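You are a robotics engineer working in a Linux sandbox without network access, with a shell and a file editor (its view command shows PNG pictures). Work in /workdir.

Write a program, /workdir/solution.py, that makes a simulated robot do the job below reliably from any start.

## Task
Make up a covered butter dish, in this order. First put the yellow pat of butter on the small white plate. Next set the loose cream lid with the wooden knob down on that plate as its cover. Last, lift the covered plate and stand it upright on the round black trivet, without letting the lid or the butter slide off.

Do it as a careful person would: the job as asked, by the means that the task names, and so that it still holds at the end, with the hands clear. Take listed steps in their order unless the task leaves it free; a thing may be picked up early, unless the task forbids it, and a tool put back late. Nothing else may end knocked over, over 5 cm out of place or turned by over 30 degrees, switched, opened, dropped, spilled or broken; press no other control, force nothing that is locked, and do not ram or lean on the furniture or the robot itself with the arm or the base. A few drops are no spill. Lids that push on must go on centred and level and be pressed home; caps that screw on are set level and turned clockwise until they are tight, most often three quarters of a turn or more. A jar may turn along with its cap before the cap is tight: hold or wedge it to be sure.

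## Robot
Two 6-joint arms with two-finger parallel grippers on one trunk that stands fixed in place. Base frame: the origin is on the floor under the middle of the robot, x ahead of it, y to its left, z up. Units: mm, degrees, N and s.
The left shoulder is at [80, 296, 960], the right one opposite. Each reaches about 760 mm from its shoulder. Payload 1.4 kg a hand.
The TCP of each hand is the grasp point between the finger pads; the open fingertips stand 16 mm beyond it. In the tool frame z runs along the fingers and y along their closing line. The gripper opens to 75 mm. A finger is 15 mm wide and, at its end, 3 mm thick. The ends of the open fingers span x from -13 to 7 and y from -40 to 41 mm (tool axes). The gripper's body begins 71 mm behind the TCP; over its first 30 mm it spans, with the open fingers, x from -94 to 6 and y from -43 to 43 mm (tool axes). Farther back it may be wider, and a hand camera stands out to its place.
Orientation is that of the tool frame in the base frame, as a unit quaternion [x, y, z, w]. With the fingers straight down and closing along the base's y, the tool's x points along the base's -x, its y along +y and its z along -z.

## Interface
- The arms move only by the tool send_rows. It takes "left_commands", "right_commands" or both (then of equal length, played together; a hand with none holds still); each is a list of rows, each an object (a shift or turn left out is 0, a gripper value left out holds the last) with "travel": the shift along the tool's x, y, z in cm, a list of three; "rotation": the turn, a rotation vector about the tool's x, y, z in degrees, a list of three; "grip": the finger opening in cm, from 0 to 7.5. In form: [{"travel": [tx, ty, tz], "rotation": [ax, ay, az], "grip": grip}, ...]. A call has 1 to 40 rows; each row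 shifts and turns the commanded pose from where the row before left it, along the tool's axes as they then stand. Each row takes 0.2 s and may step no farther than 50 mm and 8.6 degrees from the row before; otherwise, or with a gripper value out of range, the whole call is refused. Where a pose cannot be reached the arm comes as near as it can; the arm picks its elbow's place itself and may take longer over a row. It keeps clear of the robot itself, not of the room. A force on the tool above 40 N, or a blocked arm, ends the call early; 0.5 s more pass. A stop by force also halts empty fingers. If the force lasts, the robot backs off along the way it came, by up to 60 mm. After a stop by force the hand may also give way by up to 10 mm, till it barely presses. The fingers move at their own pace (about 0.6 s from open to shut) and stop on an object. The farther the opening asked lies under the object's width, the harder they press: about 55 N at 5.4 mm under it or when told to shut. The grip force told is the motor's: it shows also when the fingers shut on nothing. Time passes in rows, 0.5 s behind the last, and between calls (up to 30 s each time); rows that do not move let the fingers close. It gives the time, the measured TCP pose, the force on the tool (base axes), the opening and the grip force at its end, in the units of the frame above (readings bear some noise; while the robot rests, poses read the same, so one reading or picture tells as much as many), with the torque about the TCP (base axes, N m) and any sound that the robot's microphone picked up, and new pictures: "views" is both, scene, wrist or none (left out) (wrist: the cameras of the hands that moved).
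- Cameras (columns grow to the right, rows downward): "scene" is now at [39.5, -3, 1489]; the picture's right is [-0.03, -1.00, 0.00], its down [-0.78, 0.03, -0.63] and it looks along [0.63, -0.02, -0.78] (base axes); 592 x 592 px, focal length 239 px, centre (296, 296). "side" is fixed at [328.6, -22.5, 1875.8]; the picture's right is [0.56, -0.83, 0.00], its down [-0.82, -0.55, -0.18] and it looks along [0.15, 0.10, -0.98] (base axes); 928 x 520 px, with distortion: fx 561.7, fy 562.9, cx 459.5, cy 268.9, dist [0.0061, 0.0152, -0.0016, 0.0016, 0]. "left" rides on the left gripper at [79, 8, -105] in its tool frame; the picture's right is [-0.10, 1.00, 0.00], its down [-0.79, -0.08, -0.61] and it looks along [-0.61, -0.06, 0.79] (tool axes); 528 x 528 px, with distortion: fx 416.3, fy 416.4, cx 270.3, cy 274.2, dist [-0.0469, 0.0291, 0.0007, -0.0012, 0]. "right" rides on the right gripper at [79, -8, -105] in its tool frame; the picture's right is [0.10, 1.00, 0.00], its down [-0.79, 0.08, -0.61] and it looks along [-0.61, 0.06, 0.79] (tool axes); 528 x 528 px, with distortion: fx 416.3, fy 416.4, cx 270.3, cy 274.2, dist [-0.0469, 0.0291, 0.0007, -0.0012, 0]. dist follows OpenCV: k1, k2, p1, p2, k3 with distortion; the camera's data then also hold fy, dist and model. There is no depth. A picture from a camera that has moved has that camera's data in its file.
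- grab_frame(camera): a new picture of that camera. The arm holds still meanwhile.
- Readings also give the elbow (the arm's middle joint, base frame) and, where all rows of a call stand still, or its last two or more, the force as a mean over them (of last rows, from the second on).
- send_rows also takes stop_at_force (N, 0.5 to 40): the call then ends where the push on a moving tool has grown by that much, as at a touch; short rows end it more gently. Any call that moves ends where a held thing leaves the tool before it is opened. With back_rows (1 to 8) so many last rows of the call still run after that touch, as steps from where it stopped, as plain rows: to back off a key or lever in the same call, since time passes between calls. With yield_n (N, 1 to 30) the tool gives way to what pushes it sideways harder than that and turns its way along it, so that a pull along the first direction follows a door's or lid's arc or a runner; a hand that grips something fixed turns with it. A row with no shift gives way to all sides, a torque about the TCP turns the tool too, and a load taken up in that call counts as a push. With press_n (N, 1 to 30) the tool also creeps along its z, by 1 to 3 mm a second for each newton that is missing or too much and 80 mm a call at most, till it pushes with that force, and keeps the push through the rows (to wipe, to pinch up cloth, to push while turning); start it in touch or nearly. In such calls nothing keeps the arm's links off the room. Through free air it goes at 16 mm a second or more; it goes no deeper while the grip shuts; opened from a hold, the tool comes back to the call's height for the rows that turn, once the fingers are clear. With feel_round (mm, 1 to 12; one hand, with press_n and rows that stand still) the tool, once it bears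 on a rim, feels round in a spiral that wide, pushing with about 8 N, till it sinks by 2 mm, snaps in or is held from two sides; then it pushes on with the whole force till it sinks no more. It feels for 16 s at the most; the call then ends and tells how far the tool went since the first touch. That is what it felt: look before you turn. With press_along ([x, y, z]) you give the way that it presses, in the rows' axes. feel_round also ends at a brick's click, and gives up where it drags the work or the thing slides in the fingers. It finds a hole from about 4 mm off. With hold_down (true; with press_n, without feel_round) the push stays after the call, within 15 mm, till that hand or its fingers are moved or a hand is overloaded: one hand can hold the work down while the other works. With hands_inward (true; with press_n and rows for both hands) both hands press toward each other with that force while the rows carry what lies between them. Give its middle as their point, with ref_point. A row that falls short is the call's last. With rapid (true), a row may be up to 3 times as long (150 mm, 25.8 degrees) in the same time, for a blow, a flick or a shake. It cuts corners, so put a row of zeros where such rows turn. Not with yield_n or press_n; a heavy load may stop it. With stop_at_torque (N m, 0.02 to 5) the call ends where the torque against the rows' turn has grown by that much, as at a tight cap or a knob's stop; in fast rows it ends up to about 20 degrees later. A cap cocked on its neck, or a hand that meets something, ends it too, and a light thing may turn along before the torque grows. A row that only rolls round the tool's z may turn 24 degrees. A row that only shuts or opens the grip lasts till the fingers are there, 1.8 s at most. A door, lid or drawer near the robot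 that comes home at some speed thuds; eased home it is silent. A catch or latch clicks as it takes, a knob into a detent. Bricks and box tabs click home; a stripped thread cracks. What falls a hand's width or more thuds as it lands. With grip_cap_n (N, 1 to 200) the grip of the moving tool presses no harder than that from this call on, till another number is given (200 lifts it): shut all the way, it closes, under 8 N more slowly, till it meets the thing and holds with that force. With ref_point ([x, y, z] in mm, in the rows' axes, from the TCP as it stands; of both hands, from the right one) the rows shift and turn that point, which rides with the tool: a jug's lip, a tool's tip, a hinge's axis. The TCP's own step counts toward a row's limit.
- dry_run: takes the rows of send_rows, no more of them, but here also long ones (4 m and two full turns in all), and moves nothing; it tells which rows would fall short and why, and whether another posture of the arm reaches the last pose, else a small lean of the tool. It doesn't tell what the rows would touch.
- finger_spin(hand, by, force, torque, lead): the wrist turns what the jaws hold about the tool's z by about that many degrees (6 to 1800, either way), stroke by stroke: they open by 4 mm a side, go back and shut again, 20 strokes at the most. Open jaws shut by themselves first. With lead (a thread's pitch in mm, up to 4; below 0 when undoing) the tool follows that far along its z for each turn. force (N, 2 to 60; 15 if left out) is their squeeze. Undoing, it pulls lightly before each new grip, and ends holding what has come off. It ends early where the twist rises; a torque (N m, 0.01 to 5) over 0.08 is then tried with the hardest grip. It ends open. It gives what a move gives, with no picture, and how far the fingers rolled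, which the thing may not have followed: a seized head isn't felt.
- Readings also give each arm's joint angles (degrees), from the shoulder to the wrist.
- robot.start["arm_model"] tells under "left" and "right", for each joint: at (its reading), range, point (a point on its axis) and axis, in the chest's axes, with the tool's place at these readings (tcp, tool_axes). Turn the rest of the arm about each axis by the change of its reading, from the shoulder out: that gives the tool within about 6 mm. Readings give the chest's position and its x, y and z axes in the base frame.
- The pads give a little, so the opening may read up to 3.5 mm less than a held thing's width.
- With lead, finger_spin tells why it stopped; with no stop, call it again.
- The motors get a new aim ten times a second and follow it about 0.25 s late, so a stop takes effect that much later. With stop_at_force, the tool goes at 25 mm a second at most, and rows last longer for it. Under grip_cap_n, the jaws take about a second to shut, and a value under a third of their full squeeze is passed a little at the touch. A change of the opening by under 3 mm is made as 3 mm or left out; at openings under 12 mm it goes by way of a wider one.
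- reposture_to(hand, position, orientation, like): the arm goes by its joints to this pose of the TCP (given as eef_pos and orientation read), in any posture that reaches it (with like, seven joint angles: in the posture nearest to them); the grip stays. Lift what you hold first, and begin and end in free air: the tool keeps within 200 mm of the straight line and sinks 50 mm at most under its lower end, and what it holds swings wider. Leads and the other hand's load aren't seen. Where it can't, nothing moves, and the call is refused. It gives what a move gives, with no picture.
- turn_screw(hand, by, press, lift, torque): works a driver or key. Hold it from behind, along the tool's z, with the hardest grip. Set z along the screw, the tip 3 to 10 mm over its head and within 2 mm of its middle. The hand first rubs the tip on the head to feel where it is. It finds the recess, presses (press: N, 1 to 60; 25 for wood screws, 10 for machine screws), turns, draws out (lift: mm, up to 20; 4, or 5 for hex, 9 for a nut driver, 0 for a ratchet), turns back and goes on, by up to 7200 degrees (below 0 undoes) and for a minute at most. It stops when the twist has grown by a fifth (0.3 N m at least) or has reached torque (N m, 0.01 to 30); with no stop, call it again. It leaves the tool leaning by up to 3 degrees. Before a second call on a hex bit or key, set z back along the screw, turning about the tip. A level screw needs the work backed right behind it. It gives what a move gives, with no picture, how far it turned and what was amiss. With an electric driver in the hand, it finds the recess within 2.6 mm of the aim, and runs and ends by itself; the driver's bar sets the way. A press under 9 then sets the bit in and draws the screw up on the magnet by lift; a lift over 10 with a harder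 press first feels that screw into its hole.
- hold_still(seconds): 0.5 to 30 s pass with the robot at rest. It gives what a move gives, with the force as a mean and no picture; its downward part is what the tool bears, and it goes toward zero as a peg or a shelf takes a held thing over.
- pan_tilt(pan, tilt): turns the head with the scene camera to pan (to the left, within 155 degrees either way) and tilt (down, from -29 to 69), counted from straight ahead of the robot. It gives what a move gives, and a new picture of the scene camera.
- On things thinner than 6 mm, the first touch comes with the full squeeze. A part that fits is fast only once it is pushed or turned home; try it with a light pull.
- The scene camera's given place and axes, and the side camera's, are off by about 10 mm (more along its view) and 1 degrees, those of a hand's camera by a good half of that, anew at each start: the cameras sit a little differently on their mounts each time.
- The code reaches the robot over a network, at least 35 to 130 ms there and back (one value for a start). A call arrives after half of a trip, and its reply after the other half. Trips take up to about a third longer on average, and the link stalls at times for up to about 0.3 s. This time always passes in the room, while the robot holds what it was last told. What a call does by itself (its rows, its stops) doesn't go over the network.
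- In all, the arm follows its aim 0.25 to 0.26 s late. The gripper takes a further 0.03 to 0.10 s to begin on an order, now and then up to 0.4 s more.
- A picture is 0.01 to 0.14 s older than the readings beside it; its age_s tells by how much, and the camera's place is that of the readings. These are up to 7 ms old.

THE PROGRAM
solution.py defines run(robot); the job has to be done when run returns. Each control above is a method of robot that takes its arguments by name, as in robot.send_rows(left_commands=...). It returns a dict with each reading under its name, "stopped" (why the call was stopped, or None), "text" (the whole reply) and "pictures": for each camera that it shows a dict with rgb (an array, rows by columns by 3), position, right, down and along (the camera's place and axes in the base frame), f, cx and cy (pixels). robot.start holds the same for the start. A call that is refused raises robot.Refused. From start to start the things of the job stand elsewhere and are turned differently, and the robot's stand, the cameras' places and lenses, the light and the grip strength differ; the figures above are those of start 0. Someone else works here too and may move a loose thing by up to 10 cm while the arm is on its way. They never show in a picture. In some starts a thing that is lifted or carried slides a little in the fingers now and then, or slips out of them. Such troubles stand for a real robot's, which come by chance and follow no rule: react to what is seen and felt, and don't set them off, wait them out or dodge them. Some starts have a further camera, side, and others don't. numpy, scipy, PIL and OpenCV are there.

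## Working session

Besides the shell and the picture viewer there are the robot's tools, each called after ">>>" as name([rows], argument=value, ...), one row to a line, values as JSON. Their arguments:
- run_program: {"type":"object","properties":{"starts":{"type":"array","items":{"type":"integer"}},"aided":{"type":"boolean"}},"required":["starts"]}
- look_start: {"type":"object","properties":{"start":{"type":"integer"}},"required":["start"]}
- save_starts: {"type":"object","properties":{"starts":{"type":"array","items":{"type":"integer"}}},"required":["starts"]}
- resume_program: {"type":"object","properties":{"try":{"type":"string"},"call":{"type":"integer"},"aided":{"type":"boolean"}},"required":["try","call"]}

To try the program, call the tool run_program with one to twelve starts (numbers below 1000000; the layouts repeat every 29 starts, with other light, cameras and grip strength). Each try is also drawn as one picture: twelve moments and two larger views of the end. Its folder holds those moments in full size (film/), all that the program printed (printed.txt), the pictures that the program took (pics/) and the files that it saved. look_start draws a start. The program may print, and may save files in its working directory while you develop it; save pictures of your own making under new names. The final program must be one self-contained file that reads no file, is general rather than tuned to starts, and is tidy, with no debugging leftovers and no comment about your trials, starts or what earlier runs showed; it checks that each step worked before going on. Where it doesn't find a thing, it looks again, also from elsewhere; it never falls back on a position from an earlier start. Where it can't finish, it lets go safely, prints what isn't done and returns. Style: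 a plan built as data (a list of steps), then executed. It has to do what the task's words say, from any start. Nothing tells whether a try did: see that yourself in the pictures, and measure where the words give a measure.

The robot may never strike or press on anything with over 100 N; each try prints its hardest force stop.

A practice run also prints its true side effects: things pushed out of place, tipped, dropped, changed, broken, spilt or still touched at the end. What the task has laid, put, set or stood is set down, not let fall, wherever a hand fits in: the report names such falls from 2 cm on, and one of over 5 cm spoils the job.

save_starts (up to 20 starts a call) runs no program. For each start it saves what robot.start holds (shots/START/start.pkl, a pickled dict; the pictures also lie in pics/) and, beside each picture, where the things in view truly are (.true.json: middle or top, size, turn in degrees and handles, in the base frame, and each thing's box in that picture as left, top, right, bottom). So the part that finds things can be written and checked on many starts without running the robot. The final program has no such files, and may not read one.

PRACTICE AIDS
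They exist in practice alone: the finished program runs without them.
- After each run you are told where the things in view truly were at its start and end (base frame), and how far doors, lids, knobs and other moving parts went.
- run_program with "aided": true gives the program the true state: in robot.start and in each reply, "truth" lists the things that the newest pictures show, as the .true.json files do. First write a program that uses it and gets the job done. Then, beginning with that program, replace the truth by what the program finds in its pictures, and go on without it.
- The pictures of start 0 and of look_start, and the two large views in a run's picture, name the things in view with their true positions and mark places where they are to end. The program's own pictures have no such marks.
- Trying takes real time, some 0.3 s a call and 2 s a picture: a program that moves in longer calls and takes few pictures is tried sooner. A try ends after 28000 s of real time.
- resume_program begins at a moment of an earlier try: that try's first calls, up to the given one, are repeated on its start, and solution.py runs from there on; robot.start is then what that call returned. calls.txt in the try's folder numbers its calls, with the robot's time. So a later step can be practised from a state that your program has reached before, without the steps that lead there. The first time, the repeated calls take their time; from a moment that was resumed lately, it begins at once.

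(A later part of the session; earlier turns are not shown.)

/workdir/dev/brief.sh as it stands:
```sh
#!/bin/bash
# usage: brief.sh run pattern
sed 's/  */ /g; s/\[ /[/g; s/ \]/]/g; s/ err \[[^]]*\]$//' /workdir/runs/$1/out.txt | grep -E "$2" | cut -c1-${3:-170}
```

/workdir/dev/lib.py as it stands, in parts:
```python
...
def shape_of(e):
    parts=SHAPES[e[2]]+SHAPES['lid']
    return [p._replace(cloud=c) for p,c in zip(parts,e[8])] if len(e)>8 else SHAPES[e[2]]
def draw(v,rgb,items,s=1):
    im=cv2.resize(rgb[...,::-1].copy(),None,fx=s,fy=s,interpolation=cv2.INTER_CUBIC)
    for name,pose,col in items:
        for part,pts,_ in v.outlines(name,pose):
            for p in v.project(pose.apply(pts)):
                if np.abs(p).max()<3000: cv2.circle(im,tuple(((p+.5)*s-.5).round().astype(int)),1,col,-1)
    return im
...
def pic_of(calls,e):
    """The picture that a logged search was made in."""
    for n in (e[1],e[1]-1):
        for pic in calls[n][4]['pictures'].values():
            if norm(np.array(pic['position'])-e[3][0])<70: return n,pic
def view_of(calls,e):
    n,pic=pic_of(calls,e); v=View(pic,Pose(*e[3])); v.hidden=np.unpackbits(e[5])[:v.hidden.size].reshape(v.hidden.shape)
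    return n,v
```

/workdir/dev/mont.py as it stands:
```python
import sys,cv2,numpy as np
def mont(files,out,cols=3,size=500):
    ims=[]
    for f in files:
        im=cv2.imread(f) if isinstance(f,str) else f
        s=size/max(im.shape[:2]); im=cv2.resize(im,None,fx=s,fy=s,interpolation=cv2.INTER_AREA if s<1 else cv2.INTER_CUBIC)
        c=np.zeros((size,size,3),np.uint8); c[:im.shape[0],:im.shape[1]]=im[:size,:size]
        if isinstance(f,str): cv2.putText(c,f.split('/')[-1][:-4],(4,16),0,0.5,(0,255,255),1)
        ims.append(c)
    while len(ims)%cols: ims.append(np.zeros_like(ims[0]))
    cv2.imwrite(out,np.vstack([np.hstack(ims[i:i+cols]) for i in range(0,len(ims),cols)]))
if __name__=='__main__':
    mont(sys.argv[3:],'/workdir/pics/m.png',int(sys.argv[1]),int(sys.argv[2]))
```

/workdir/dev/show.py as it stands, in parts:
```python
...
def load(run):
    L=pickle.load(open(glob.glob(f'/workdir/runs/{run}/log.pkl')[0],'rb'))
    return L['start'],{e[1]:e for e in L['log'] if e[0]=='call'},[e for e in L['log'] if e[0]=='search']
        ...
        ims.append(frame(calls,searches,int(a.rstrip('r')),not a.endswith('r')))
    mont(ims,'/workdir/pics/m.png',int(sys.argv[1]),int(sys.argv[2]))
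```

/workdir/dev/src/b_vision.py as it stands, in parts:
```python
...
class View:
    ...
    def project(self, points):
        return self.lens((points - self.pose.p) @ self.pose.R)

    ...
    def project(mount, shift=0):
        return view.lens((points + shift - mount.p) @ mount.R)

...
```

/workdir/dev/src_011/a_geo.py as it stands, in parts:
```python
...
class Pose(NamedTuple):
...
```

>>> run_program(starts=[14,17,0,1,3,4,6,7], aided=true)

```text
start 14: the program ran to its end; ended at 443 s after 296 calls; force stops 0; side effects: none; picture: runs/012_start14/film.png
truly, at the start (base frame, mm): butter pat middle [552.0, -94.0, 921.0]; butter plate top [566.0, 205.0, 916.0], turned -174.0 degrees; lid middle [576.0, 370.0, 932.0], turned -90.0 degrees; side plate middle [566.0, 205.0, 920.0], turned -174.0 degrees; trivet top [788.0, 185.0, 928.0], turned 66.0 degrees; oven mode dial middle [474.0, -312.0, 817.0], turned to 0.0 degrees (shut 0.0, open 270.0); front left hob knob middle [638.0, -378.0, 924.0], turned to 0.0 degrees (shut 0.0, open 180.0); back left hob knob middle [638.0, -468.0, 924.0], turned to 0.0 degrees (shut 0.0, open 180.0); baking unit top drawer middle [731.0, 290.0, 744.0], slid to 0.0 (shut 0.0, open 420.0); cherry pie middle [621.0, 620.0, 939.0], turned -90.0 degrees; trivet middle [788.0, 185.0, 919.0], turned 66.0 degrees; oven door middle [503.0, -482.0, 530.0], turned to -0.0 degrees (shut 0.0, open 88.0)
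truly, at the end (base frame, mm): butter pat middle [761.0, 169.0, 945.0]; butter plate top [761.0, 169.0, 934.0], turned -175.0 degrees; lid middle [768.0, 167.0, 964.0], turned -102.0 degrees; side plate middle [761.0, 169.0, 938.0], turned -175.0 degrees; trivet top [788.0, 185.0, 928.0], turned 66.0 degrees; oven mode dial middle [474.0, -312.0, 817.0], turned to 0.0 degrees (shut 0.0, open 270.0); oven temperature dial middle [474.0, -652.0, 817.0], turned to 0.0 degrees (shut 0.0, open 260.0); back left hob knob middle [638.0, -468.0, 924.0], turned to 0.0 degrees (shut 0.0, open 180.0); front left hob knob middle [638.0, -378.0, 924.0], turned to 0.0 degrees (shut 0.0, open 180.0); back right hob knob middle [638.0, -558.0, 924.0], turned to 0.0 degrees (shut 0.0, open 180.0); cherry pie middle [621.0, 620.0, 939.0], turned -90.0 degrees; white pie dish middle [621.0, 620.0, 932.0], turned -90.0 degrees
truly, parts that move: oven mode dial turns from 0 (shut) to 270 (open) degrees: 0 at the start, 0 to 0 on the way, 0 at the end; front left hob knob turns from 0 (shut) to 180 (open) degrees: 0 at the start, 0 to 0 on the way, 0 at the end; back left hob knob turns from 0 (shut) to 180 (open) degrees: 0 at the start, 0 to 0 on the way, 0 at the end; baking unit top drawer slides from 0 (shut) to 420 (open) mm: 0 at the start, 0 to 0 on the way, 0 at the end; oven door turns from 0 (shut) to 88 (open) degrees: -0 at the start, -0 to -0 on the way, -0 at the end; oven temperature dial turns from 0 (shut) to 260 (open) degrees: 0 at the start, 0 to 0 on the way, 0 at the end; back right hob knob turns from 0 (shut) to 180 (open) degrees: 0 at the start, 0 to 0 on the way, 0 at the end
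Setback: the trivet is not where it was
Setback: the trivet is not where it was
The covered dish is on the trivet.

start 17: the program ran to its end; ended at 204 s after 141 calls; force stops 0; side effects: none; picture: runs/012_start17/film.png
truly, at the start (base frame, mm): butter pat middle [614.0, -262.0, 921.0]; butter plate top [540.0, -73.0, 916.0], turned 99.0 degrees; lid middle [568.0, 120.0, 932.0], turned -90.0 degrees; side plate middle [540.0, -73.0, 920.0], turned 99.0 degrees; trivet top [823.0, -170.0, 928.0], turned 0.0 degrees; oven mode dial middle [324.0, -562.0, 817.0], turned to 0.0 degrees (shut 0.0, open 270.0); cherry pie middle [613.0, 370.0, 939.0], turned -90.0 degrees; baking unit top drawer middle [581.0, 40.0, 744.0], slid to 0.0 (shut 0.0, open 420.0); front left hob knob middle [488.0, -628.0, 924.0], turned to 0.0 degrees (shut 0.0, open 180.0)
truly, at the end (base frame, mm): butter pat middle [808.0, -165.0, 945.0]; butter plate top [809.0, -165.0, 934.0], turned 85.0 degrees; lid middle [816.0, -168.0, 964.0], turned -122.0 degrees; side plate middle [809.0, -165.0, 938.0], turned 85.0 degrees; trivet top [823.0, -170.0, 928.0], turned 0.0 degrees; oven mode dial middle [324.0, -562.0, 817.0], turned to 0.0 degrees (shut 0.0, open 270.0); front left hob knob middle [488.0, -628.0, 924.0], turned to 0.0 degrees (shut 0.0, open 180.0); back left hob knob middle [488.0, -718.0, 924.0], turned to 0.0 degrees (shut 0.0, open 180.0); pastry strip middle [514.0, 697.0, 916.0]; cherry pie middle [613.0, 370.0, 939.0], turned -90.0 degrees; white pie dish middle [613.0, 370.0, 932.0], turned -90.0 degrees; pastry strip middle [561.0, 696.0, 916.0]; back right hob knob middle [488.0, -808.0, 924.0], turned to 0.0 degrees (shut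 0.0, open 180.0); pastry strip middle [605.0, 700.0, 916.0]
truly, parts that move: oven mode dial turns from 0 (shut) to 270 (open) degrees: 0 at the start, 0 to 0 on the way, 0 at the end; baking unit top drawer slides from 0 (shut) to 420 (open) mm: 0 at the start, 0 to 0 on the way, 0 at the end; front left hob knob turns from 0 (shut) to 180 (open) degrees: 0 at the start, 0 to 0 on the way, 0 at the end; back left hob knob turns from 0 (shut) to 180 (open) degrees: 0 at the start, 0 to 0 on the way, 0 at the end; back right hob knob turns from 0 (shut) to 180 (open) degrees: 0 at the start, 0 to 0 on the way, 0 at the end; baking unit middle drawer slides from 0 (shut) to 420 (open) mm: 0 at the start, 0 to 0 on the way, 0 at the end
The covered dish is on the trivet.

start 0: the program ran to its end; ended at 755 s after 499 calls; force stops 0; side effects: none; picture: runs/012_start0/film.png
truly, at the start (base frame, mm): butter pat middle [548.0, -188.0, 921.0]; butter plate top [430.0, -11.0, 916.0], turned -93.0 degrees; lid middle [454.0, 220.0, 932.0], turned -90.0 degrees; side plate middle [430.0, -11.0, 920.0], turned -93.0 degrees; trivet top [765.0, 25.0, 928.0], turned 69.0 degrees; oven mode dial middle [324.0, -462.0, 817.0], turned to 0.0 degrees (shut 0.0, open 270.0); cherry pie middle [499.0, 470.0, 939.0], turned -90.0 degrees; baking unit top drawer middle [581.0, 140.0, 744.0], slid to 0.0 (shut 0.0, open 420.0); front left hob knob middle [488.0, -528.0, 924.0], turned to 0.0 degrees (shut 0.0, open 180.0); back left hob knob middle [488.0, -618.0, 924.0], turned to 0.0 degrees (shut 0.0, open 180.0)
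truly, at the end (base frame, mm): butter pat middle [422.0, -3.0, 927.0]; butter plate top [423.0, -3.0, 916.0], turned -91.0 degrees; lid middle [426.0, -3.0, 946.0], turned -99.0 degrees; side plate middle [423.0, -3.0, 920.0], turned -91.0 degrees; trivet top [765.0, 25.0, 928.0], turned 69.0 degrees; oven mode dial middle [324.0, -462.0, 817.0], turned to 0.0 degrees (shut 0.0, open 270.0); cherry pie middle [499.0, 470.0, 939.0], turned -90.0 degrees; white pie dish middle [499.0, 470.0, 932.0], turned -90.0 degrees; front left hob knob middle [488.0, -528.0, 924.0], turned to 0.0 degrees (shut 0.0, open 180.0); back left hob knob middle [488.0, -618.0, 924.0], turned to 0.0 degrees (shut 0.0, open 180.0); back right hob knob middle [488.0, -708.0, 924.0], turned to 0.0 degrees (shut 0.0, open 180.0); pastry strip middle [400.0, 797.0, 916.0]; oven temperature dial middle [324.0, -802.0, 817.0], turned to 0.0 degrees (shut 0.0, open 260.0); pastry strip middle [447.0, 796.0, 916.0]; front right hob knob middle [488.0, -798.0, 924.0], turned to 0.0 degrees (shut 0.0, open 180.0); pastry strip middle [491.0, 800.0, 916.0]
truly, parts that move: oven mode dial turns from 0 (shut) to 270 (open) degrees: 0 at the start, 0 to 0 on the way, 0 at the end; baking unit top drawer slides from 0 (shut) to 420 (open) mm: 0 at the start, 0 to 0 on the way, 0 at the end; front left hob knob turns from 0 (shut) to 180 (open) degrees: 0 at the start, 0 to 0 on the way, 0 at the end; back left hob knob turns from 0 (shut) to 180 (open) degrees: 0 at the start, 0 to 0 on the way, 0 at the end; back right hob knob turns from 0 (shut) to 180 (open) degrees: 0 at the start, 0 to 0 on the way, 0 at the end; front right hob knob turns from 0 (shut) to 180 (open) degrees: 0 at the start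, 0 to 0 on the way, 0 at the end; oven temperature dial turns from 0 (shut) to 260 (open) degrees: 0 at the start, 0 to 0 on the way, 0 at the end
Setback: the trivet is not where it was
Setback: the trivet is not where it was
Setback: the trivet is not where it was
Setback: the trivet is not where it was
Not done: stand the covered plate on the trivet

start 1: the program ran to its end; ended at 292 s after 189 calls; force stops 0; side effects: none; picture: runs/012_start1/film.png
truly, at the start (base frame, mm): butter pat middle [517.0, -190.0, 921.0]; butter plate top [461.0, -23.0, 916.0], turned -179.0 degrees; lid middle [489.0, 170.0, 932.0], turned -90.0 degrees; side plate middle [461.0, -23.0, 920.0], turned -179.0 degrees; trivet top [756.0, -30.0, 928.0], turned 9.0 degrees; oven mode dial middle [374.0, -512.0, 817.0], turned to 0.0 degrees (shut 0.0, open 270.0); white pie dish middle [534.0, 420.0, 932.0], turned -90.0 degrees; cherry pie middle [534.0, 420.0, 939.0], turned -90.0 degrees; front left hob knob middle [538.0, -578.0, 924.0], turned to 0.0 degrees (shut 0.0, open 180.0); baking unit top drawer middle [631.0, 90.0, 744.0], slid to 0.0 (shut 0.0, open 420.0); back left hob knob middle [538.0, -668.0, 924.0], turned to 0.0 degrees (shut 0.0, open 180.0)
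truly, at the end (base frame, mm): butter pat middle [753.0, -39.0, 945.0]; butter plate top [750.0, -31.0, 934.0], turned 169.0 degrees; lid middle [745.0, -32.0, 964.0], turned -126.0 degrees; side plate middle [750.0, -31.0, 938.0], turned 169.0 degrees; trivet top [756.0, -30.0, 928.0], turned 9.0 degrees; oven mode dial middle [374.0, -512.0, 817.0], turned to 0.0 degrees (shut 0.0, open 270.0); cherry pie middle [534.0, 420.0, 939.0], turned -90.0 degrees; white pie dish middle [534.0, 420.0, 932.0], turned -90.0 degrees; front left hob knob middle [538.0, -578.0, 924.0], turned to 0.0 degrees (shut 0.0, open 180.0); pastry strip middle [435.0, 747.0, 916.0]; back left hob knob middle [538.0, -668.0, 924.0], turned to 0.0 degrees (shut 0.0, open 180.0); pastry strip middle [482.0, 746.0, 916.0]; pastry strip middle [526.0, 750.0, 916.0]; back right hob knob middle [538.0, -758.0, 924.0], turned to 0.0 degrees (shut 0.0, open 180.0)
truly, parts that move: oven mode dial turns from 0 (shut) to 270 (open) degrees: 0 at the start, 0 to 0 on the way, 0 at the end; front left hob knob turns from 0 (shut) to 180 (open) degrees: 0 at the start, 0 to 0 on the way, 0 at the end; baking unit top drawer slides from 0 (shut) to 420 (open) mm: 0 at the start, 0 to 0 on the way, 0 at the end; back left hob knob turns from 0 (shut) to 180 (open) degrees: 0 at the start, 0 to 0 on the way, 0 at the end; back right hob knob turns from 0 (shut) to 180 (open) degrees: 0 at the start, 0 to 0 on the way, 0 at the end
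Setback: the left arm was stopped: stopped in row 6 (left hand): the held thing left the tool; the commanded pose is now the measured one
Setback: the left arm was stopped: stopped in row 6 (left hand): the held thing left the tool; the commanded pose is now the measured one
The covered dish is on the trivet.

start 3: the program ran to its end; ended at 237 s after 154 calls; force stops 0; side effects: none; picture: runs/012_start3/film.png
truly, at the start (base frame, mm): butter pat middle [445.0, -145.0, 921.0]; butter plate top [440.0, 77.0, 916.0], turned -137.0 degrees; lid middle [494.0, 270.0, 932.0], turned -90.0 degrees; side plate middle [440.0, 77.0, 920.0], turned -137.0 degrees; trivet top [811.0, 105.0, 928.0], turned 10.0 degrees; oven mode dial middle [274.0, -412.0, 817.0], turned to 0.0 degrees (shut 0.0, open 270.0); front left hob knob middle [438.0, -478.0, 924.0], turned to 0.0 degrees (shut 0.0, open 180.0); back left hob knob middle [438.0, -568.0, 924.0], turned to 0.0 degrees (shut 0.0, open 180.0); back right hob knob middle [438.0, -658.0, 924.0], turned to 0.0 degrees (shut 0.0, open 180.0); cherry pie middle [539.0, 520.0, 939.0], turned -90.0 degrees; white pie dish middle [539.0, 520.0, 932.0], turned -90.0 degrees; baking unit top drawer middle [531.0, 190.0, 744.0], slid to 0.0 (shut 0.0, open 420.0); hob grate middle [674.0, -434.0, 931.0], turned -90.0 degrees
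truly, at the end (base frame, mm): butter pat middle [804.0, 108.0, 945.0]; butter plate top [804.0, 105.0, 934.0], turned -121.0 degrees; lid middle [804.0, 107.0, 963.0], turned -95.0 degrees; side plate middle [804.0, 105.0, 938.0], turned -121.0 degrees; trivet top [811.0, 105.0, 928.0], turned 10.0 degrees; oven mode dial middle [274.0, -412.0, 817.0], turned to 0.0 degrees (shut 0.0, open 270.0); front left hob knob middle [438.0, -478.0, 924.0], turned to 0.0 degrees (shut 0.0, open 180.0); back left hob knob middle [438.0, -568.0, 924.0], turned to 0.0 degrees (shut 0.0, open 180.0); back right hob knob middle [438.0, -658.0, 924.0], turned to 0.0 degrees (shut 0.0, open 180.0); cherry pie middle [539.0, 520.0, 939.0], turned -90.0 degrees; white pie dish middle [539.0, 520.0, 932.0], turned -90.0 degrees; oven temperature dial middle [274.0, -752.0, 817.0], turned to 0.0 degrees (shut 0.0, open 260.0); front right hob knob middle [438.0, -748.0, 924.0], turned to 0.0 degrees (shut 0.0, open 180.0); pastry strip middle [440.0, 847.0, 916.0]; hob grate middle [674.0, -434.0, 931.0], turned -90.0 degrees
truly, parts that move: oven mode dial turns from 0 (shut) to 270 (open) degrees: 0 at the start, 0 to 0 on the way, 0 at the end; front left hob knob turns from 0 (shut) to 180 (open) degrees: 0 at the start, 0 to 0 on the way, 0 at the end; back left hob knob turns from 0 (shut) to 180 (open) degrees: 0 at the start, 0 to 0 on the way, 0 at the end; back right hob knob turns from 0 (shut) to 180 (open) degrees: 0 at the start, 0 to 0 on the way, 0 at the end; baking unit top drawer slides from 0 (shut) to 420 (open) mm: 0 at the start, 0 to 0 on the way, 0 at the end; oven temperature dial turns from 0 (shut) to 260 (open) degrees: 0 at the start, 0 to 0 on the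 way, 0 at the end; front right hob knob turns from 0 (shut) to 180 (open) degrees: 0 at the start, 0 to 0 on the way, 0 at the end
Setback: the left arm was stopped: stopped in row 9 (left hand): the held thing left the tool; the commanded pose is now the measured one
The covered dish is on the trivet.

start 4: the program ran to its end; ended at 193 s after 130 calls; force stops 0; side effects: none; picture: runs/012_start4/film.png
truly, at the start (base frame, mm): butter pat middle [480.0, -54.0, 921.0]; butter plate top [485.0, 96.0, 916.0], turned -87.0 degrees; lid middle [483.0, 270.0, 932.0], turned -90.0 degrees; side plate middle [485.0, 96.0, 920.0], turned -87.0 degrees; trivet top [772.0, 115.0, 928.0], turned 27.0 degrees; oven mode dial middle [274.0, -412.0, 817.0], turned to 0.0 degrees (shut 0.0, open 270.0); front left hob knob middle [438.0, -478.0, 924.0], turned to 0.0 degrees (shut 0.0, open 180.0); back right hob knob middle [438.0, -658.0, 924.0], turned to 0.0 degrees (shut 0.0, open 180.0); cherry pie middle [528.0, 520.0, 939.0], turned -90.0 degrees; white pie dish middle [528.0, 520.0, 932.0], turned -90.0 degrees; baking unit top drawer middle [531.0, 190.0, 744.0], slid to 0.0 (shut 0.0, open 420.0); hob grate middle [674.0, -434.0, 931.0], turned -90.0 degrees
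truly, at the end (base frame, mm): butter pat middle [769.0, 112.0, 945.0]; butter plate top [764.0, 115.0, 934.0], turned -76.0 degrees; lid middle [766.0, 115.0, 963.0], turned -99.0 degrees; side plate middle [764.0, 115.0, 938.0], turned -76.0 degrees; trivet top [772.0, 115.0, 928.0], turned 27.0 degrees; oven mode dial middle [274.0, -412.0, 817.0], turned to 0.0 degrees (shut 0.0, open 270.0); front left hob knob middle [438.0, -478.0, 924.0], turned to 0.0 degrees (shut 0.0, open 180.0); back left hob knob middle [438.0, -568.0, 924.0], turned to 0.0 degrees (shut 0.0, open 180.0); back right hob knob middle [438.0, -658.0, 924.0], turned to 0.0 degrees (shut 0.0, open 180.0); cherry pie middle [528.0, 520.0, 939.0], turned -90.0 degrees; white pie dish middle [528.0, 520.0, 932.0], turned -90.0 degrees; oven temperature dial middle [274.0, -752.0, 817.0], turned to 0.0 degrees (shut 0.0, open 260.0); front right hob knob middle [438.0, -748.0, 924.0], turned to 0.0 degrees (shut 0.0, open 180.0)
truly, parts that move: oven mode dial turns from 0 (shut) to 270 (open) degrees: 0 at the start, 0 to 0 on the way, 0 at the end; front left hob knob turns from 0 (shut) to 180 (open) degrees: 0 at the start, 0 to 0 on the way, 0 at the end; back right hob knob turns from 0 (shut) to 180 (open) degrees: 0 at the start, 0 to 0 on the way, 0 at the end; baking unit top drawer slides from 0 (shut) to 420 (open) mm: 0 at the start, 0 to 0 on the way, 0 at the end; back left hob knob turns from 0 (shut) to 180 (open) degrees: 0 at the start, 0 to 0 on the way, 0 at the end; front right hob knob turns from 0 (shut) to 180 (open) degrees: 0 at the start, 0 to 0 on the way, 0 at the end; baking unit middle drawer slides from 0 (shut) to 420 (open) mm: 0 at the start, 0 to 0 on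 the way, 0 at the end; oven temperature dial turns from 0 (shut) to 260 (open) degrees: 0 at the start, 0 to 0 on the way, 0 at the end
The covered dish is on the trivet.

start 6: the program ran to its end; ended at 217 s after 137 calls; force stops 0; side effects: none; picture: runs/012_start6/film.png
truly, at the start (base frame, mm): butter pat middle [461.0, -151.0, 921.0]; butter plate top [440.0, 28.0, 916.0], turned -28.0 degrees; lid middle [462.0, 270.0, 932.0], turned -90.0 degrees; side plate middle [440.0, 28.0, 920.0], turned -28.0 degrees; trivet top [738.0, -18.0, 928.0], turned 138.0 degrees; oven mode dial middle [324.0, -412.0, 817.0], turned to 0.0 degrees (shut 0.0, open 270.0); front left hob knob middle [488.0, -478.0, 924.0], turned to 0.0 degrees (shut 0.0, open 180.0); baking unit top drawer middle [581.0, 190.0, 744.0], slid to 0.0 (shut 0.0, open 420.0); cherry pie middle [507.0, 520.0, 939.0], turned -90.0 degrees; back left hob knob middle [488.0, -568.0, 924.0], turned to 0.0 degrees (shut 0.0, open 180.0)
truly, at the end (base frame, mm): butter pat middle [730.0, -18.0, 945.0]; butter plate top [731.0, -19.0, 934.0], turned -45.0 degrees; lid middle [733.0, -18.0, 964.0], turned -134.0 degrees; side plate middle [731.0, -19.0, 938.0], turned -45.0 degrees; trivet top [738.0, -18.0, 928.0], turned 138.0 degrees; oven mode dial middle [324.0, -412.0, 817.0], turned to 0.0 degrees (shut 0.0, open 270.0); front left hob knob middle [488.0, -478.0, 924.0], turned to 0.0 degrees (shut 0.0, open 180.0); cherry pie middle [507.0, 520.0, 939.0], turned -90.0 degrees; back left hob knob middle [488.0, -568.0, 924.0], turned to 0.0 degrees (shut 0.0, open 180.0); white pie dish middle [507.0, 520.0, 932.0], turned -90.0 degrees; back right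 hob knob middle [488.0, -658.0, 924.0], turned to 0.0 degrees (shut 0.0, open 180.0); oven temperature dial middle [324.0, -752.0, 817.0], turned to 0.0 degrees (shut 0.0, open 260.0); front right hob knob middle [488.0, -748.0, 924.0], turned to 0.0 degrees (shut 0.0, open 180.0)
truly, parts that move: oven mode dial turns from 0 (shut) to 270 (open) degrees: 0 at the start, 0 to 0 on the way, 0 at the end; front left hob knob turns from 0 (shut) to 180 (open) degrees: 0 at the start, 0 to 0 on the way, 0 at the end; baking unit top drawer slides from 0 (shut) to 420 (open) mm: 0 at the start, 0 to 0 on the way, 0 at the end; back left hob knob turns from 0 (shut) to 180 (open) degrees: 0 at the start, 0 to 0 on the way, 0 at the end; back right hob knob turns from 0 (shut) to 180 (open) degrees: 0 at the start, 0 to 0 on the way, 0 at the end; front right hob knob turns from 0 (shut) to 180 (open) degrees: 0 at the start, 0 to 0 on the way, 0 at the end; oven temperature dial turns from 0 (shut) to 260 (open) degrees: 0 at the start, 0 to 0 on the way, 0 at the end
The covered dish is on the trivet.

start 7: the program ran to its end; ended at 217 s after 142 calls; force stops 0; side effects: none; picture: runs/012_start7/film.png
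truly, at the start (base frame, mm): butter pat middle [580.0, -219.0, 921.0]; butter plate top [426.0, -70.0, 916.0], turned -19.0 degrees; lid middle [490.0, 144.0, 932.0], turned -90.0 degrees; side plate middle [426.0, -70.0, 920.0], turned -19.0 degrees; trivet top [801.0, -85.0, 928.0], turned 161.0 degrees; oven mode dial middle [324.0, -462.0, 817.0], turned to 0.0 degrees (shut 0.0, open 270.0); cherry pie middle [535.0, 394.0, 939.0], turned -90.0 degrees; baking unit top drawer middle [581.0, 140.0, 744.0], slid to 0.0 (shut 0.0, open 420.0); front left hob knob middle [488.0, -528.0, 924.0], turned to 0.0 degrees (shut 0.0, open 180.0); back left hob knob middle [488.0, -618.0, 924.0], turned to 0.0 degrees (shut 0.0, open 180.0)
truly, at the end (base frame, mm): butter pat middle [793.0, -82.0, 945.0]; butter plate top [793.0, -84.0, 934.0], turned -36.0 degrees; lid middle [788.0, -85.0, 964.0], turned -129.0 degrees; side plate middle [793.0, -84.0, 938.0], turned -36.0 degrees; trivet top [801.0, -85.0, 928.0], turned 161.0 degrees; oven mode dial middle [324.0, -462.0, 817.0], turned to 0.0 degrees (shut 0.0, open 270.0); front left hob knob middle [488.0, -528.0, 924.0], turned to 0.0 degrees (shut 0.0, open 180.0); back left hob knob middle [488.0, -618.0, 924.0], turned to 0.0 degrees (shut 0.0, open 180.0); cherry pie middle [535.0, 394.0, 939.0], turned -90.0 degrees; white pie dish middle [535.0, 394.0, 932.0], turned -90.0 degrees; pastry strip middle [436.0, 721.0, 916.0]; back right hob knob middle [488.0, -708.0, 924.0], turned to 0.0 degrees (shut 0.0, open 180.0); pastry strip middle [483.0, 720.0, 916.0]; oven temperature dial middle [324.0, -802.0, 817.0], turned to 0.0 degrees (shut 0.0, open 260.0); pastry strip middle [527.0, 724.0, 916.0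]; front right hob knob middle [488.0, -798.0, 924.0], turned to 0.0 degrees (shut 0.0, open 180.0)
truly, parts that move: oven mode dial turns from 0 (shut) to 270 (open) degrees: 0 at the start, 0 to 0 on the way, 0 at the end; baking unit top drawer slides from 0 (shut) to 420 (open) mm: 0 at the start, 0 to 0 on the way, 0 at the end; front left hob knob turns from 0 (shut) to 180 (open) degrees: 0 at the start, 0 to 0 on the way, 0 at the end; back left hob knob turns from 0 (shut) to 180 (open) degrees: 0 at the start, 0 to 0 on the way, 0 at the end; back right hob knob turns from 0 (shut) to 180 (open) degrees: 0 at the start, 0 to 0 on the way, 0 at the end; oven temperature dial turns from 0 (shut) to 260 (open) degrees: 0 at the start, 0 to 0 on the way, 0 at the end; front right hob knob turns from 0 (shut) to 180 (open) degrees: 0 at the start, 0 to 0 on the way, 0 at the end
The covered dish is on the trivet.
```

```bash
cd /workdir/dev; ./brief.sh 012_start0 '.' 150 | awk '/take.*trivet/{f=1} f' | grep -v ' move ' | head -60; echo; ./brief.sh 012_start14 '.' 150 | awk '/carry/{c++} c>=3' | grep -E 'trivet|hold|held|PRINT' | head -70
```

```text
87 == take ['stand the covered plate on the trivet']
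87 grasp left [376.1 37.8 926.5] lean 58 skew 0 m89 clear 27 cpu 0.0
88 grip (75,) 74.9 0.0 t 130.6
90 fit lid 1 0.82 [440.6 -8.6 918.2] tilt 0.6 -true [8.6 0.4 -4.8]
90 note lid 0.82 [441.4 -9.2 919.] inn [-0.9 0.9 -0.6] 0.6 -true [9.4 -0.2 -4.]
90 fit plate 1 0.82 [439.5 -11.6 905.8] tilt 0.2 -true [9.5 -0.6 -4.2]
90 note plate 0.82 [439.1 -11.2 905.4] inn [0.7 -0.6 0.3] 0.2 -true [9.1 -0.2 -4.6]
90 fit lid 1 0.56 [437.7 -13.3 909.7] tilt 0.9 -true [5.7 -4.3 -13.3]
90 note lid 0.56 [429.9 -25.3 918.9] inn [-3.4 -4.1 -9.3] 0.9 -true [-2.1 -16.3 -4.1]
90 fit trivet 1 0.81 [771. 27.5 905.2] tilt 0.3 -true [6. 2.5 -4.8]
90 note trivet 0.81 [770.4 27.5 905.3] inn [0.9 -0.1 -0.1] 0.3 -true [5.4 2.5 -4.7]
91 grip (40,) 40.5 0.0 t 137.1
93 fit lid 1 0.81 [438.5 -8.5 914.9] tilt 0.8 -true [6.5 0.5 -8.1]
93 note lid 0.81 [439.7 -9.4 919.] inn [8.7 16.8 -4.] 0.8 -true [7.7 -0.4 -4.]
93 fit plate 1 0.86 [440.1 -12. 904.6] tilt 0.8 -true [10.1 -1. -5.4]
93 note plate 0.86 [442.6 -7.5 905.1] inn [-10.1 -17.3 -0.8] 0.8 -true [12.6 3.5 -4.9]
93 grasp left [379.3 40.8 926.4] lean 58 skew 0 m90 clear 27 cpu 0.0
94 grip (28,) 28.3 0.1 t 142.8
97 fit lid 1 0.66 [441.9 -5.8 919.2] tilt 0.3 -true [9.9 3.2 -4.8]
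97 note lid 0.66 [442.5 -5.7 919.] inn [-1.6 -0.2 0.5] 0.3 -true [10.5 3.3 -5.]
97 fit plate 1 0.77 [441.8 -9.1 905.1] tilt 0.5 -true [11.8 1.9 -4.9]
97 note plate 0.77 [441.7 -8.3 905.1] inn [-0.7 -1.5 -0.3] 0.5 -true [11.7 2.7 -4.9]
101 fit lid 1 0.71 [441.9 -5.3 919.] tilt 0.3 -true [9.9 3.7 -4.]
101 note lid 0.71 [442.2 -5.3 918.8] inn [-0.8 0.2 0.3] 0.3 -true [10.2 3.7 -4.2]
101 fit plate 1 0.77 [440.9 -8.2 905.1] tilt 0.4 -true [10.9 2.8 -4.9]
101 note plate 0.77 [441.1 -8.2 905.2] inn [-0.9 0.2 -0.1] 0.4 -true [11.1 2.8 -4.8]
103 fit lid 1 0.70 [442.1 -5.7 918.9] tilt 0.3 -true [10.1 3.3 -4.1]
103 note lid 0.70 [442.1 -5.5 918.8] inn [-0.2 -0.3 0.] 0.3 -true [10.1 3.5 -4.2]
103 fit plate 1 0.78 [441.1 -8.8 904.7] tilt 0.5 -true [11.1 2.2 -5.3]
103 note plate 0.78 [440.8 -8.3 905.] inn [0. -0.6 -0.4] 0.5 -true [10.8 2.7 -5.]
104 grip (16,) 15.6 0.0 t 150.1
107 fit lid 1 0.68 [442.1 -5.6 919.] tilt 0.3 -true [10.1 3.4 -4.]
107 note lid 0.68 [441.9 -5.5 918.6] inn [0.1 -0.2 0.5] 0.3 -true [9.9 3.5 -4.4]
107 fit plate 1 0.82 [442. -9.4 904.1] tilt 0.6 -true [12. 1.6 -5.9]
107 note plate 0.82 [441. -8.6 904.7] inn [1.1 -1.1 -0.9] 0.6 -true [11. 2.4 -5.3]
108 grip (0, 200) 2.5 54.8 t 154.0
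108 == carry []
110 fit plate 1 0.59 [439.9 -6.3 935.8] tilt 4.6 -true [7.9 4.7 -7.2]
111 fit trivet 1 0.83 [772.2 29.3 904.7] tilt 0.3 -true [7.2 4.3 -5.3]
111 note trivet 0.83 [772. 29.1 904.7] inn [0.4 0.3 0.] 0.3 -true [7. 4.1 -5.3]
111 hold [-2. -20.5 77.3] up [-1.2 -50.3 -27.4] at [439.9 -6.3 935.8] tilt 4.6 (4) -true [7.9 4.7 -7.2] True
113 fit plate 1 0.54 [548.7 -14.5 941.9] tilt 3.0 -true [9.7 7.5 -7.1]
114 fit trivet 1 0.84 [771.9 29.5 904.8] tilt 0.2 -true [6.9 4.5 -5.2]
114 note trivet 0.84 [772. 29.3 904.7] inn [-0.1 0.5 0.] 0.2 -true [7. 4.3 -5.3]
114 hold [-2. -20.4 77.4] up [-1.3 -50.4 -27.3] at [548.7 -14.5 941.9] tilt 3.0 (2) -true [9.7 7.5 -7.1] True
116 fit plate 1 0.58 [662. -4.9 947.6] tilt 0.8 -true [11. 8.1 -7.4]
117 fit plate 1 0.67 [665. -8.5 949.9] tilt 0.6 -true [14. 4.5 -5.1]
117 held 0.67 inn [3.4 -3.7 2.3] shift [0.5 -1.9 2.7]
117 fit trivet 1 0.79 [770.5 31.4 905.1] tilt 0.2 -true [5.5 6.4 -4.9]
117 note trivet 0.79 [770.7 31.3 905.4] inn [-0.3 0.5 -0.2] 0.2 -true [5.7 6.3 -4.6]
117 hold [-2.1 -20.5 78.] up [-1.3 -50.4 -27.3] at [662.1 -7. 950.9] tilt 0.6 (1) -true [11.1 6. -4.1] True
119 fit plate 1 0.57 [776.4 33.3 946.1] tilt 1.5 -true [13.4 7.3 -2.9]
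120 fit plate 1 0.64 [774.4 33.1 944.1] tilt 2.4 -true [11.4 7.1 -4.9]
120 held 0.64 inn [-1. -0.4 -2.] shift [-0.2 -0. -1.6]
120 fit trivet 1 0.48 [769.6 29.9 902.9] tilt 1.8 -true [4.6 4.9 -7.1]
120 fit trivet 9 0.54 [759.3 25.3 906.] tilt 2.0 -true [-5.7 0.3 -4.]
120 fit trivet 1 0.33 [769.6 38.6 902.7] tilt 0.6 -true [4.6 13.6 -7.3]
120 hold [-2.3 -21.1 78.8] up [-1.1 -50.1 -27.7] at [775.1 33.5 944.3] tilt 1.1 (1) -true [12.1 7.5 -4.7] False
PRINT Setback: the trivet is not where it was
126 == release []

115 fit trivet 1 0.85 [784.5 184. 917.] tilt 0.5 -true [-3.5 -1. 7.]
115 note trivet 0.85 [784.4 184.2 916.2] inn [0. -0.4 0.8] 0.5 -true [-3.6 -0.8 6.2]
115 hold [-1.4 -24.1 82.4] up [1.2 -48.6 -30.3] at [568.2 203.6 949.5] tilt 1.7 (2) -true [2.2 0.6 3.5] True
118 held 0.70 inn [0.8 2.3 0.3] shift [-0. 0.6 0.3]
118 fit trivet 1 0.82 [784.4 183.8 916.2] tilt 0.6 -true [-3.6 -1.2 6.2]
118 note trivet 0.82 [784.5 183.9 916.] inn [-0.2 -0.3 0.1] 0.6 -true [-3.5 -1.1 6.]
118 hold [-1.5 -22.6 79.8] up [2.3 -50. -27.9] at [672.4 192.9 955.1] tilt 3.7 (2) -true [-1.6 0.9 6.1] True
121 held 0.63 inn [1.9 -0.1 -1.6] shift [-0.2 -0.6 -0.8]
121 fit trivet 1 0.47 [781.7 184. 908.7] tilt 0.9 -true [-6.3 -1. -1.3]
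121 fit trivet 9 0.63 [777.1 177.4 914.7] tilt 3.7 -true [-10.9 -7.6 4.7]
121 note trivet 0.63 [777.1 177.4 914.7] ASKEW inn [-7.3 -6.5 -1.3] 3.7 -true [-10.9 -7.6 4.7]
121 hold [-1.6 -22.4 79.7] up [2.4 -50.1 -27.7] at [784.5 184.7 951.] tilt 0.6 (2) -true [-1.5 1.7 7.] True
124 held 0.66 inn [0.8 0.9 -2.3] shift [-0.1 0. -0.7]
124 fit trivet 1 0.70 [782.1 182.2 914.8] tilt 5.0 -true [-5.9 -2.8 4.8]
124 note trivet 0.70 [765.8 167.4 915.9] inn [5. 4.9 0.] 5.0 -true [-22.2 -17.6 5.9]
124 hold [-1.5 -21.9 79.7] up [2.2 -50.1 -27.7] at [777.6 179.7 938.2] tilt 1.2 (2) -true [-1.4 0.7 8.2] True
127 held 0.67 inn [-0.1 -0. -0.6] shift [-0.1 -0. -0.2]
127 fit trivet 1 0.41 [765.6 166.9 915.3] tilt 0.4 -true [-22.4 -18.1 5.3]
127 fit trivet 9 0.56 [785.6 186.4 911.2] tilt 3.3 -true [-2.4 1.4 1.2]
127 fit trivet 1 0.30 [772.5 173.3 912.1] tilt 1.1 -true [-15.5 -11.7 2.1]
127 hold [-1.6 -22.4 79.7] up [2.3 -50.1 -27.7] at [766.3 165. 953.3] tilt 0.3 (2) -true [-1.7 1. 7.3] False
PRINT Setback: the trivet is not where it was
136 fit trivet 1 0.73 [779.3 187.6 918.] tilt 0.3 -true [-8.7 2.6 8.]
136 note trivet 0.73 [778.8 181. 915.9] inn [13.3 19.7 2.1] 0.3 -true [-9.2 -4. 5.9]
139 fit trivet 96 0.93 [776.5 185. 922.] tilt 1.3 -true [-11.5 -0. 12.]
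139 note trivet 0.93 [781.5 184.3 916.] inn [-2.4 4. 6.1] 1.3 -true [-6.5 -0.7 6.]
139 == take ['stand the covered plate on the trivet']
142 fit trivet 1 0.85 [783.4 183.5 919.3] tilt 0.5 -true [-4.6 -1.5 9.3]
142 note trivet 0.85 [783.4 184. 915.9] inn [1.4 -0.2 3.3] 0.5 -true [-4.6 -1. 5.9]
164 fit trivet 1 0.86 [784.5 183.8 917.4] tilt 0.4 -true [-3.5 -1.2 7.4]
164 note trivet 0.86 [784.3 183.9 916.1] inn [0.3 -0.1 1.3] 0.4 -true [-3.7 -1.1 6.1]
164 hold [-1.8 -24.1 80.8] up [2.1 -48.5 -30.4] at [563. 197.2 949.9] tilt 2.1 (2) -true [-1. -2.8 3.9] True
167 held 0.75 inn [1.2 3.9 0.9] shift [-0.1 0.8 1.]
167 fit trivet 1 0.82 [784.4 183.5 916.2] tilt 0.4 -true [-3.6 -1.5 6.2]
167 note trivet 0.82 [784.4 183.5 916.1] inn [-0.1 -0.2 0.1] 0.4 -true [-3.6 -1.5 6.1]
167 hold [-1.9 -23.7 80.7] up [2.3 -48.7 -30.1] at [670.4 188.7 953.1] tilt 1.2 (2) -true [-1.6 -1.3 6.1] True
170 held 0.65 inn [1.8 0.2 -2.5] shift [-0.1 -0.4 -1.6]
170 fit trivet 1 0.47 [782.3 183.3 908.9] tilt 0.8 -true [-5.7 -1.7 -1.1]
170 fit trivet 9 0.63 [770.3 172.4 916.9] tilt 3.0 -true [-17.7 -12.6 6.9]
170 note trivet 0.63 [762.9 166.1 915.8] inn [-14.1 -11.1 0.9] 3.0 -true [-25.1 -18.9 5.8]
170 hold [-2. -23.6 80.6] up [2.4 -48.8 -29.9] at [783.1 179.7 948.] tilt 0.7 (1) -true [-1.9 -0.3 5.] True
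173 held 0.75 inn [2. 1.8 -1.5] shift [-0. 0.1 -0.5]
173 fit trivet 1 0.46 [762.3 164.9 914.4] tilt 0.6 -true [-25.7 -20.1 4.4]
173 fit trivet 9 0.52 [754.2 160.9 919.3] tilt 2.0 -true [-33.8 -24.1 9.3]
173 fit trivet 1 0.29 [774.1 183.2 914.] tilt 0.4 -true [-13.9 -1.8 4.]
173 hold [-1.9 -23.6 80.6] up [2.4 -48.8 -30.] at [764.2 166.7 943.9] tilt 0.5 (1) -true [-1.8 -0.3 4.9] False
PRINT Setback: the trivet is not where it was
183 fit trivet 1 0.70 [775. 182.8 919.] tilt 0.3 -true [-13. -2.2 9.]
183 note trivet 0.70 [775.6 178.5 916.1] inn [11.8 16.1 3.3] 0.3 -true [-12.4 -6.5 6.1]
186 fit trivet 96 0.93 [776.5 182.9 921.7] tilt 1.2 -true [-11.5 -2.1 11.7]
186 note trivet 0.93 [779.6 182.1 916.] inn [0.9 4.5 5.6] 1.2 -true [-8.4 -2.9 6.]
186 == take ['stand the covered plate on the trivet']
189 fit trivet 1 0.85 [782.2 181.1 917.3] tilt 0.1 -true [-5.8 -3.9 7.3]
189 note trivet 0.85 [781.4 181.6 916.] inn [2.1 -0.9 1.3] 0.1 -true [-6.6 -3.4 6.]
218 fit trivet 1 0.86 [782.2 181.7 916.6] tilt 0.1 -true [-5.8 -3.3 6.6]
218 note trivet 0.86 [781.8 181.6 916.1] inn [0.7 0. 0.5] 0.1 -true [-6.2 -3.4 6.1]
218 hold [-0.7 -24.5 80.4] up [1.5 -48.3 -30.7] at [562.4 193.9 952.8] tilt 1.4 (2) -true [-1.6 -2.1 2.8] True
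221 held 0.70 inn [0.7 2.4 1.6] shift [0. 0.6 1.3]
221 fit trivet 1 0.83 [781.8 181.6 916.2] tilt 0.3 -true [-6.2 -3.4 6.2]
221 note trivet 0.83 [781.8 181.5 916.2] inn [-0. 0.1 -0.] 0.3 -true [-6.2 -3.5 6.2]
221 hold [-0.9 -23.8 80.4] up [1.7 -48.5 -30.4] at [671.4 185.7 958.3] tilt 1.3 (1) -true [-1.6 -0.3 5.3] True
224 held 0.67 inn [2.8 0.1 -4.3] shift [-0.2 -0.6 -2.7]
224 fit trivet 1 0.46 [779.8 180.9 909.3] tilt 0.8 -true [-8.2 -4.1 -0.7]
224 fit trivet 9 0.66 [767.7 171.7 916.7] tilt 3.1 -true [-20.3 -13.3 6.7]
224 note trivet 0.66 [758. 164.1 915.9] inn [-14.1 -9.9 0.7] 3.1 -true [-30. -20.9 5.9]
224 hold [-1. -23.8 80.5] up [1.7 -48.6 -30.2] at [780.7 179.8 948.4] tilt 0.7 (1) -true [-2.3 1.8 4.4] True
227 held 0.75 inn [1.4 1.4 -1.8] shift [-0.1 0.1 -0.7]
227 fit trivet 1 0.51 [757.3 163.2 914.] tilt 0.3 -true [-30.7 -21.8 4.]
227 fit trivet 9 0.58 [785.3 186.8 905.] tilt 1.6 -true [-2.7 1.8 -5.]
227 note trivet 0.58 [762.5 167.9 916.] inn [27.3 22.6 -10.9] 1.6 -true [-25.5 -17.1 6.]
```

```bash
cd /workdir/dev; cat > z1.py <<'E'
from show import *
ims=[]
for a in sys.argv[2:]:
    if '_' in a: st,calls,S=load(a); continue
    n=int(a)
    for e in S:
        if e[1]==n and e[2]==sys.argv[1] and len(e[6])==1 and pic_of(calls,e)[0]==n and not np.allclose(np.diag(e[7])[:3],49):
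            _,v=view_of(calls,e); rgb=pic_of(calls,e)[1]['rgb'].copy(); rgb[v.hidden>0]=(rgb[v.hidden>0]*[1,.8,.8]).astype(np.uint8)
            im=draw(v,rgb,[(shape_of(e),Pose(*e[6][0]),(0,255,255)),(shape_of(e),Pose(*e[4][0][0]),(0,0,255))],4)
            c=(4*v.project(Pose(*e[6][0]).p)).astype(int); im=cv2.copyMakeBorder(im,400,400,400,400,0)[c[1]+400-300:c[1]+400+200,c[0]+400-350:c[0]+400+350].copy()
            cv2.putText(im,f'{n} {e[4][0][1]:.2f}',(4,22),0,.8,(0,255,255),2); ims.append(im); break
while len(ims)%2: ims.append(ims[-1]*0)
cv2.imwrite('/workdir/pics/m.png',np.vstack([np.hstack(ims[i:i+2]) for i in range(0,len(ims),2)]))
E
python z1.py trivet 012_start0 117 120 012_start14 118 121
```

```text
(no output)
```

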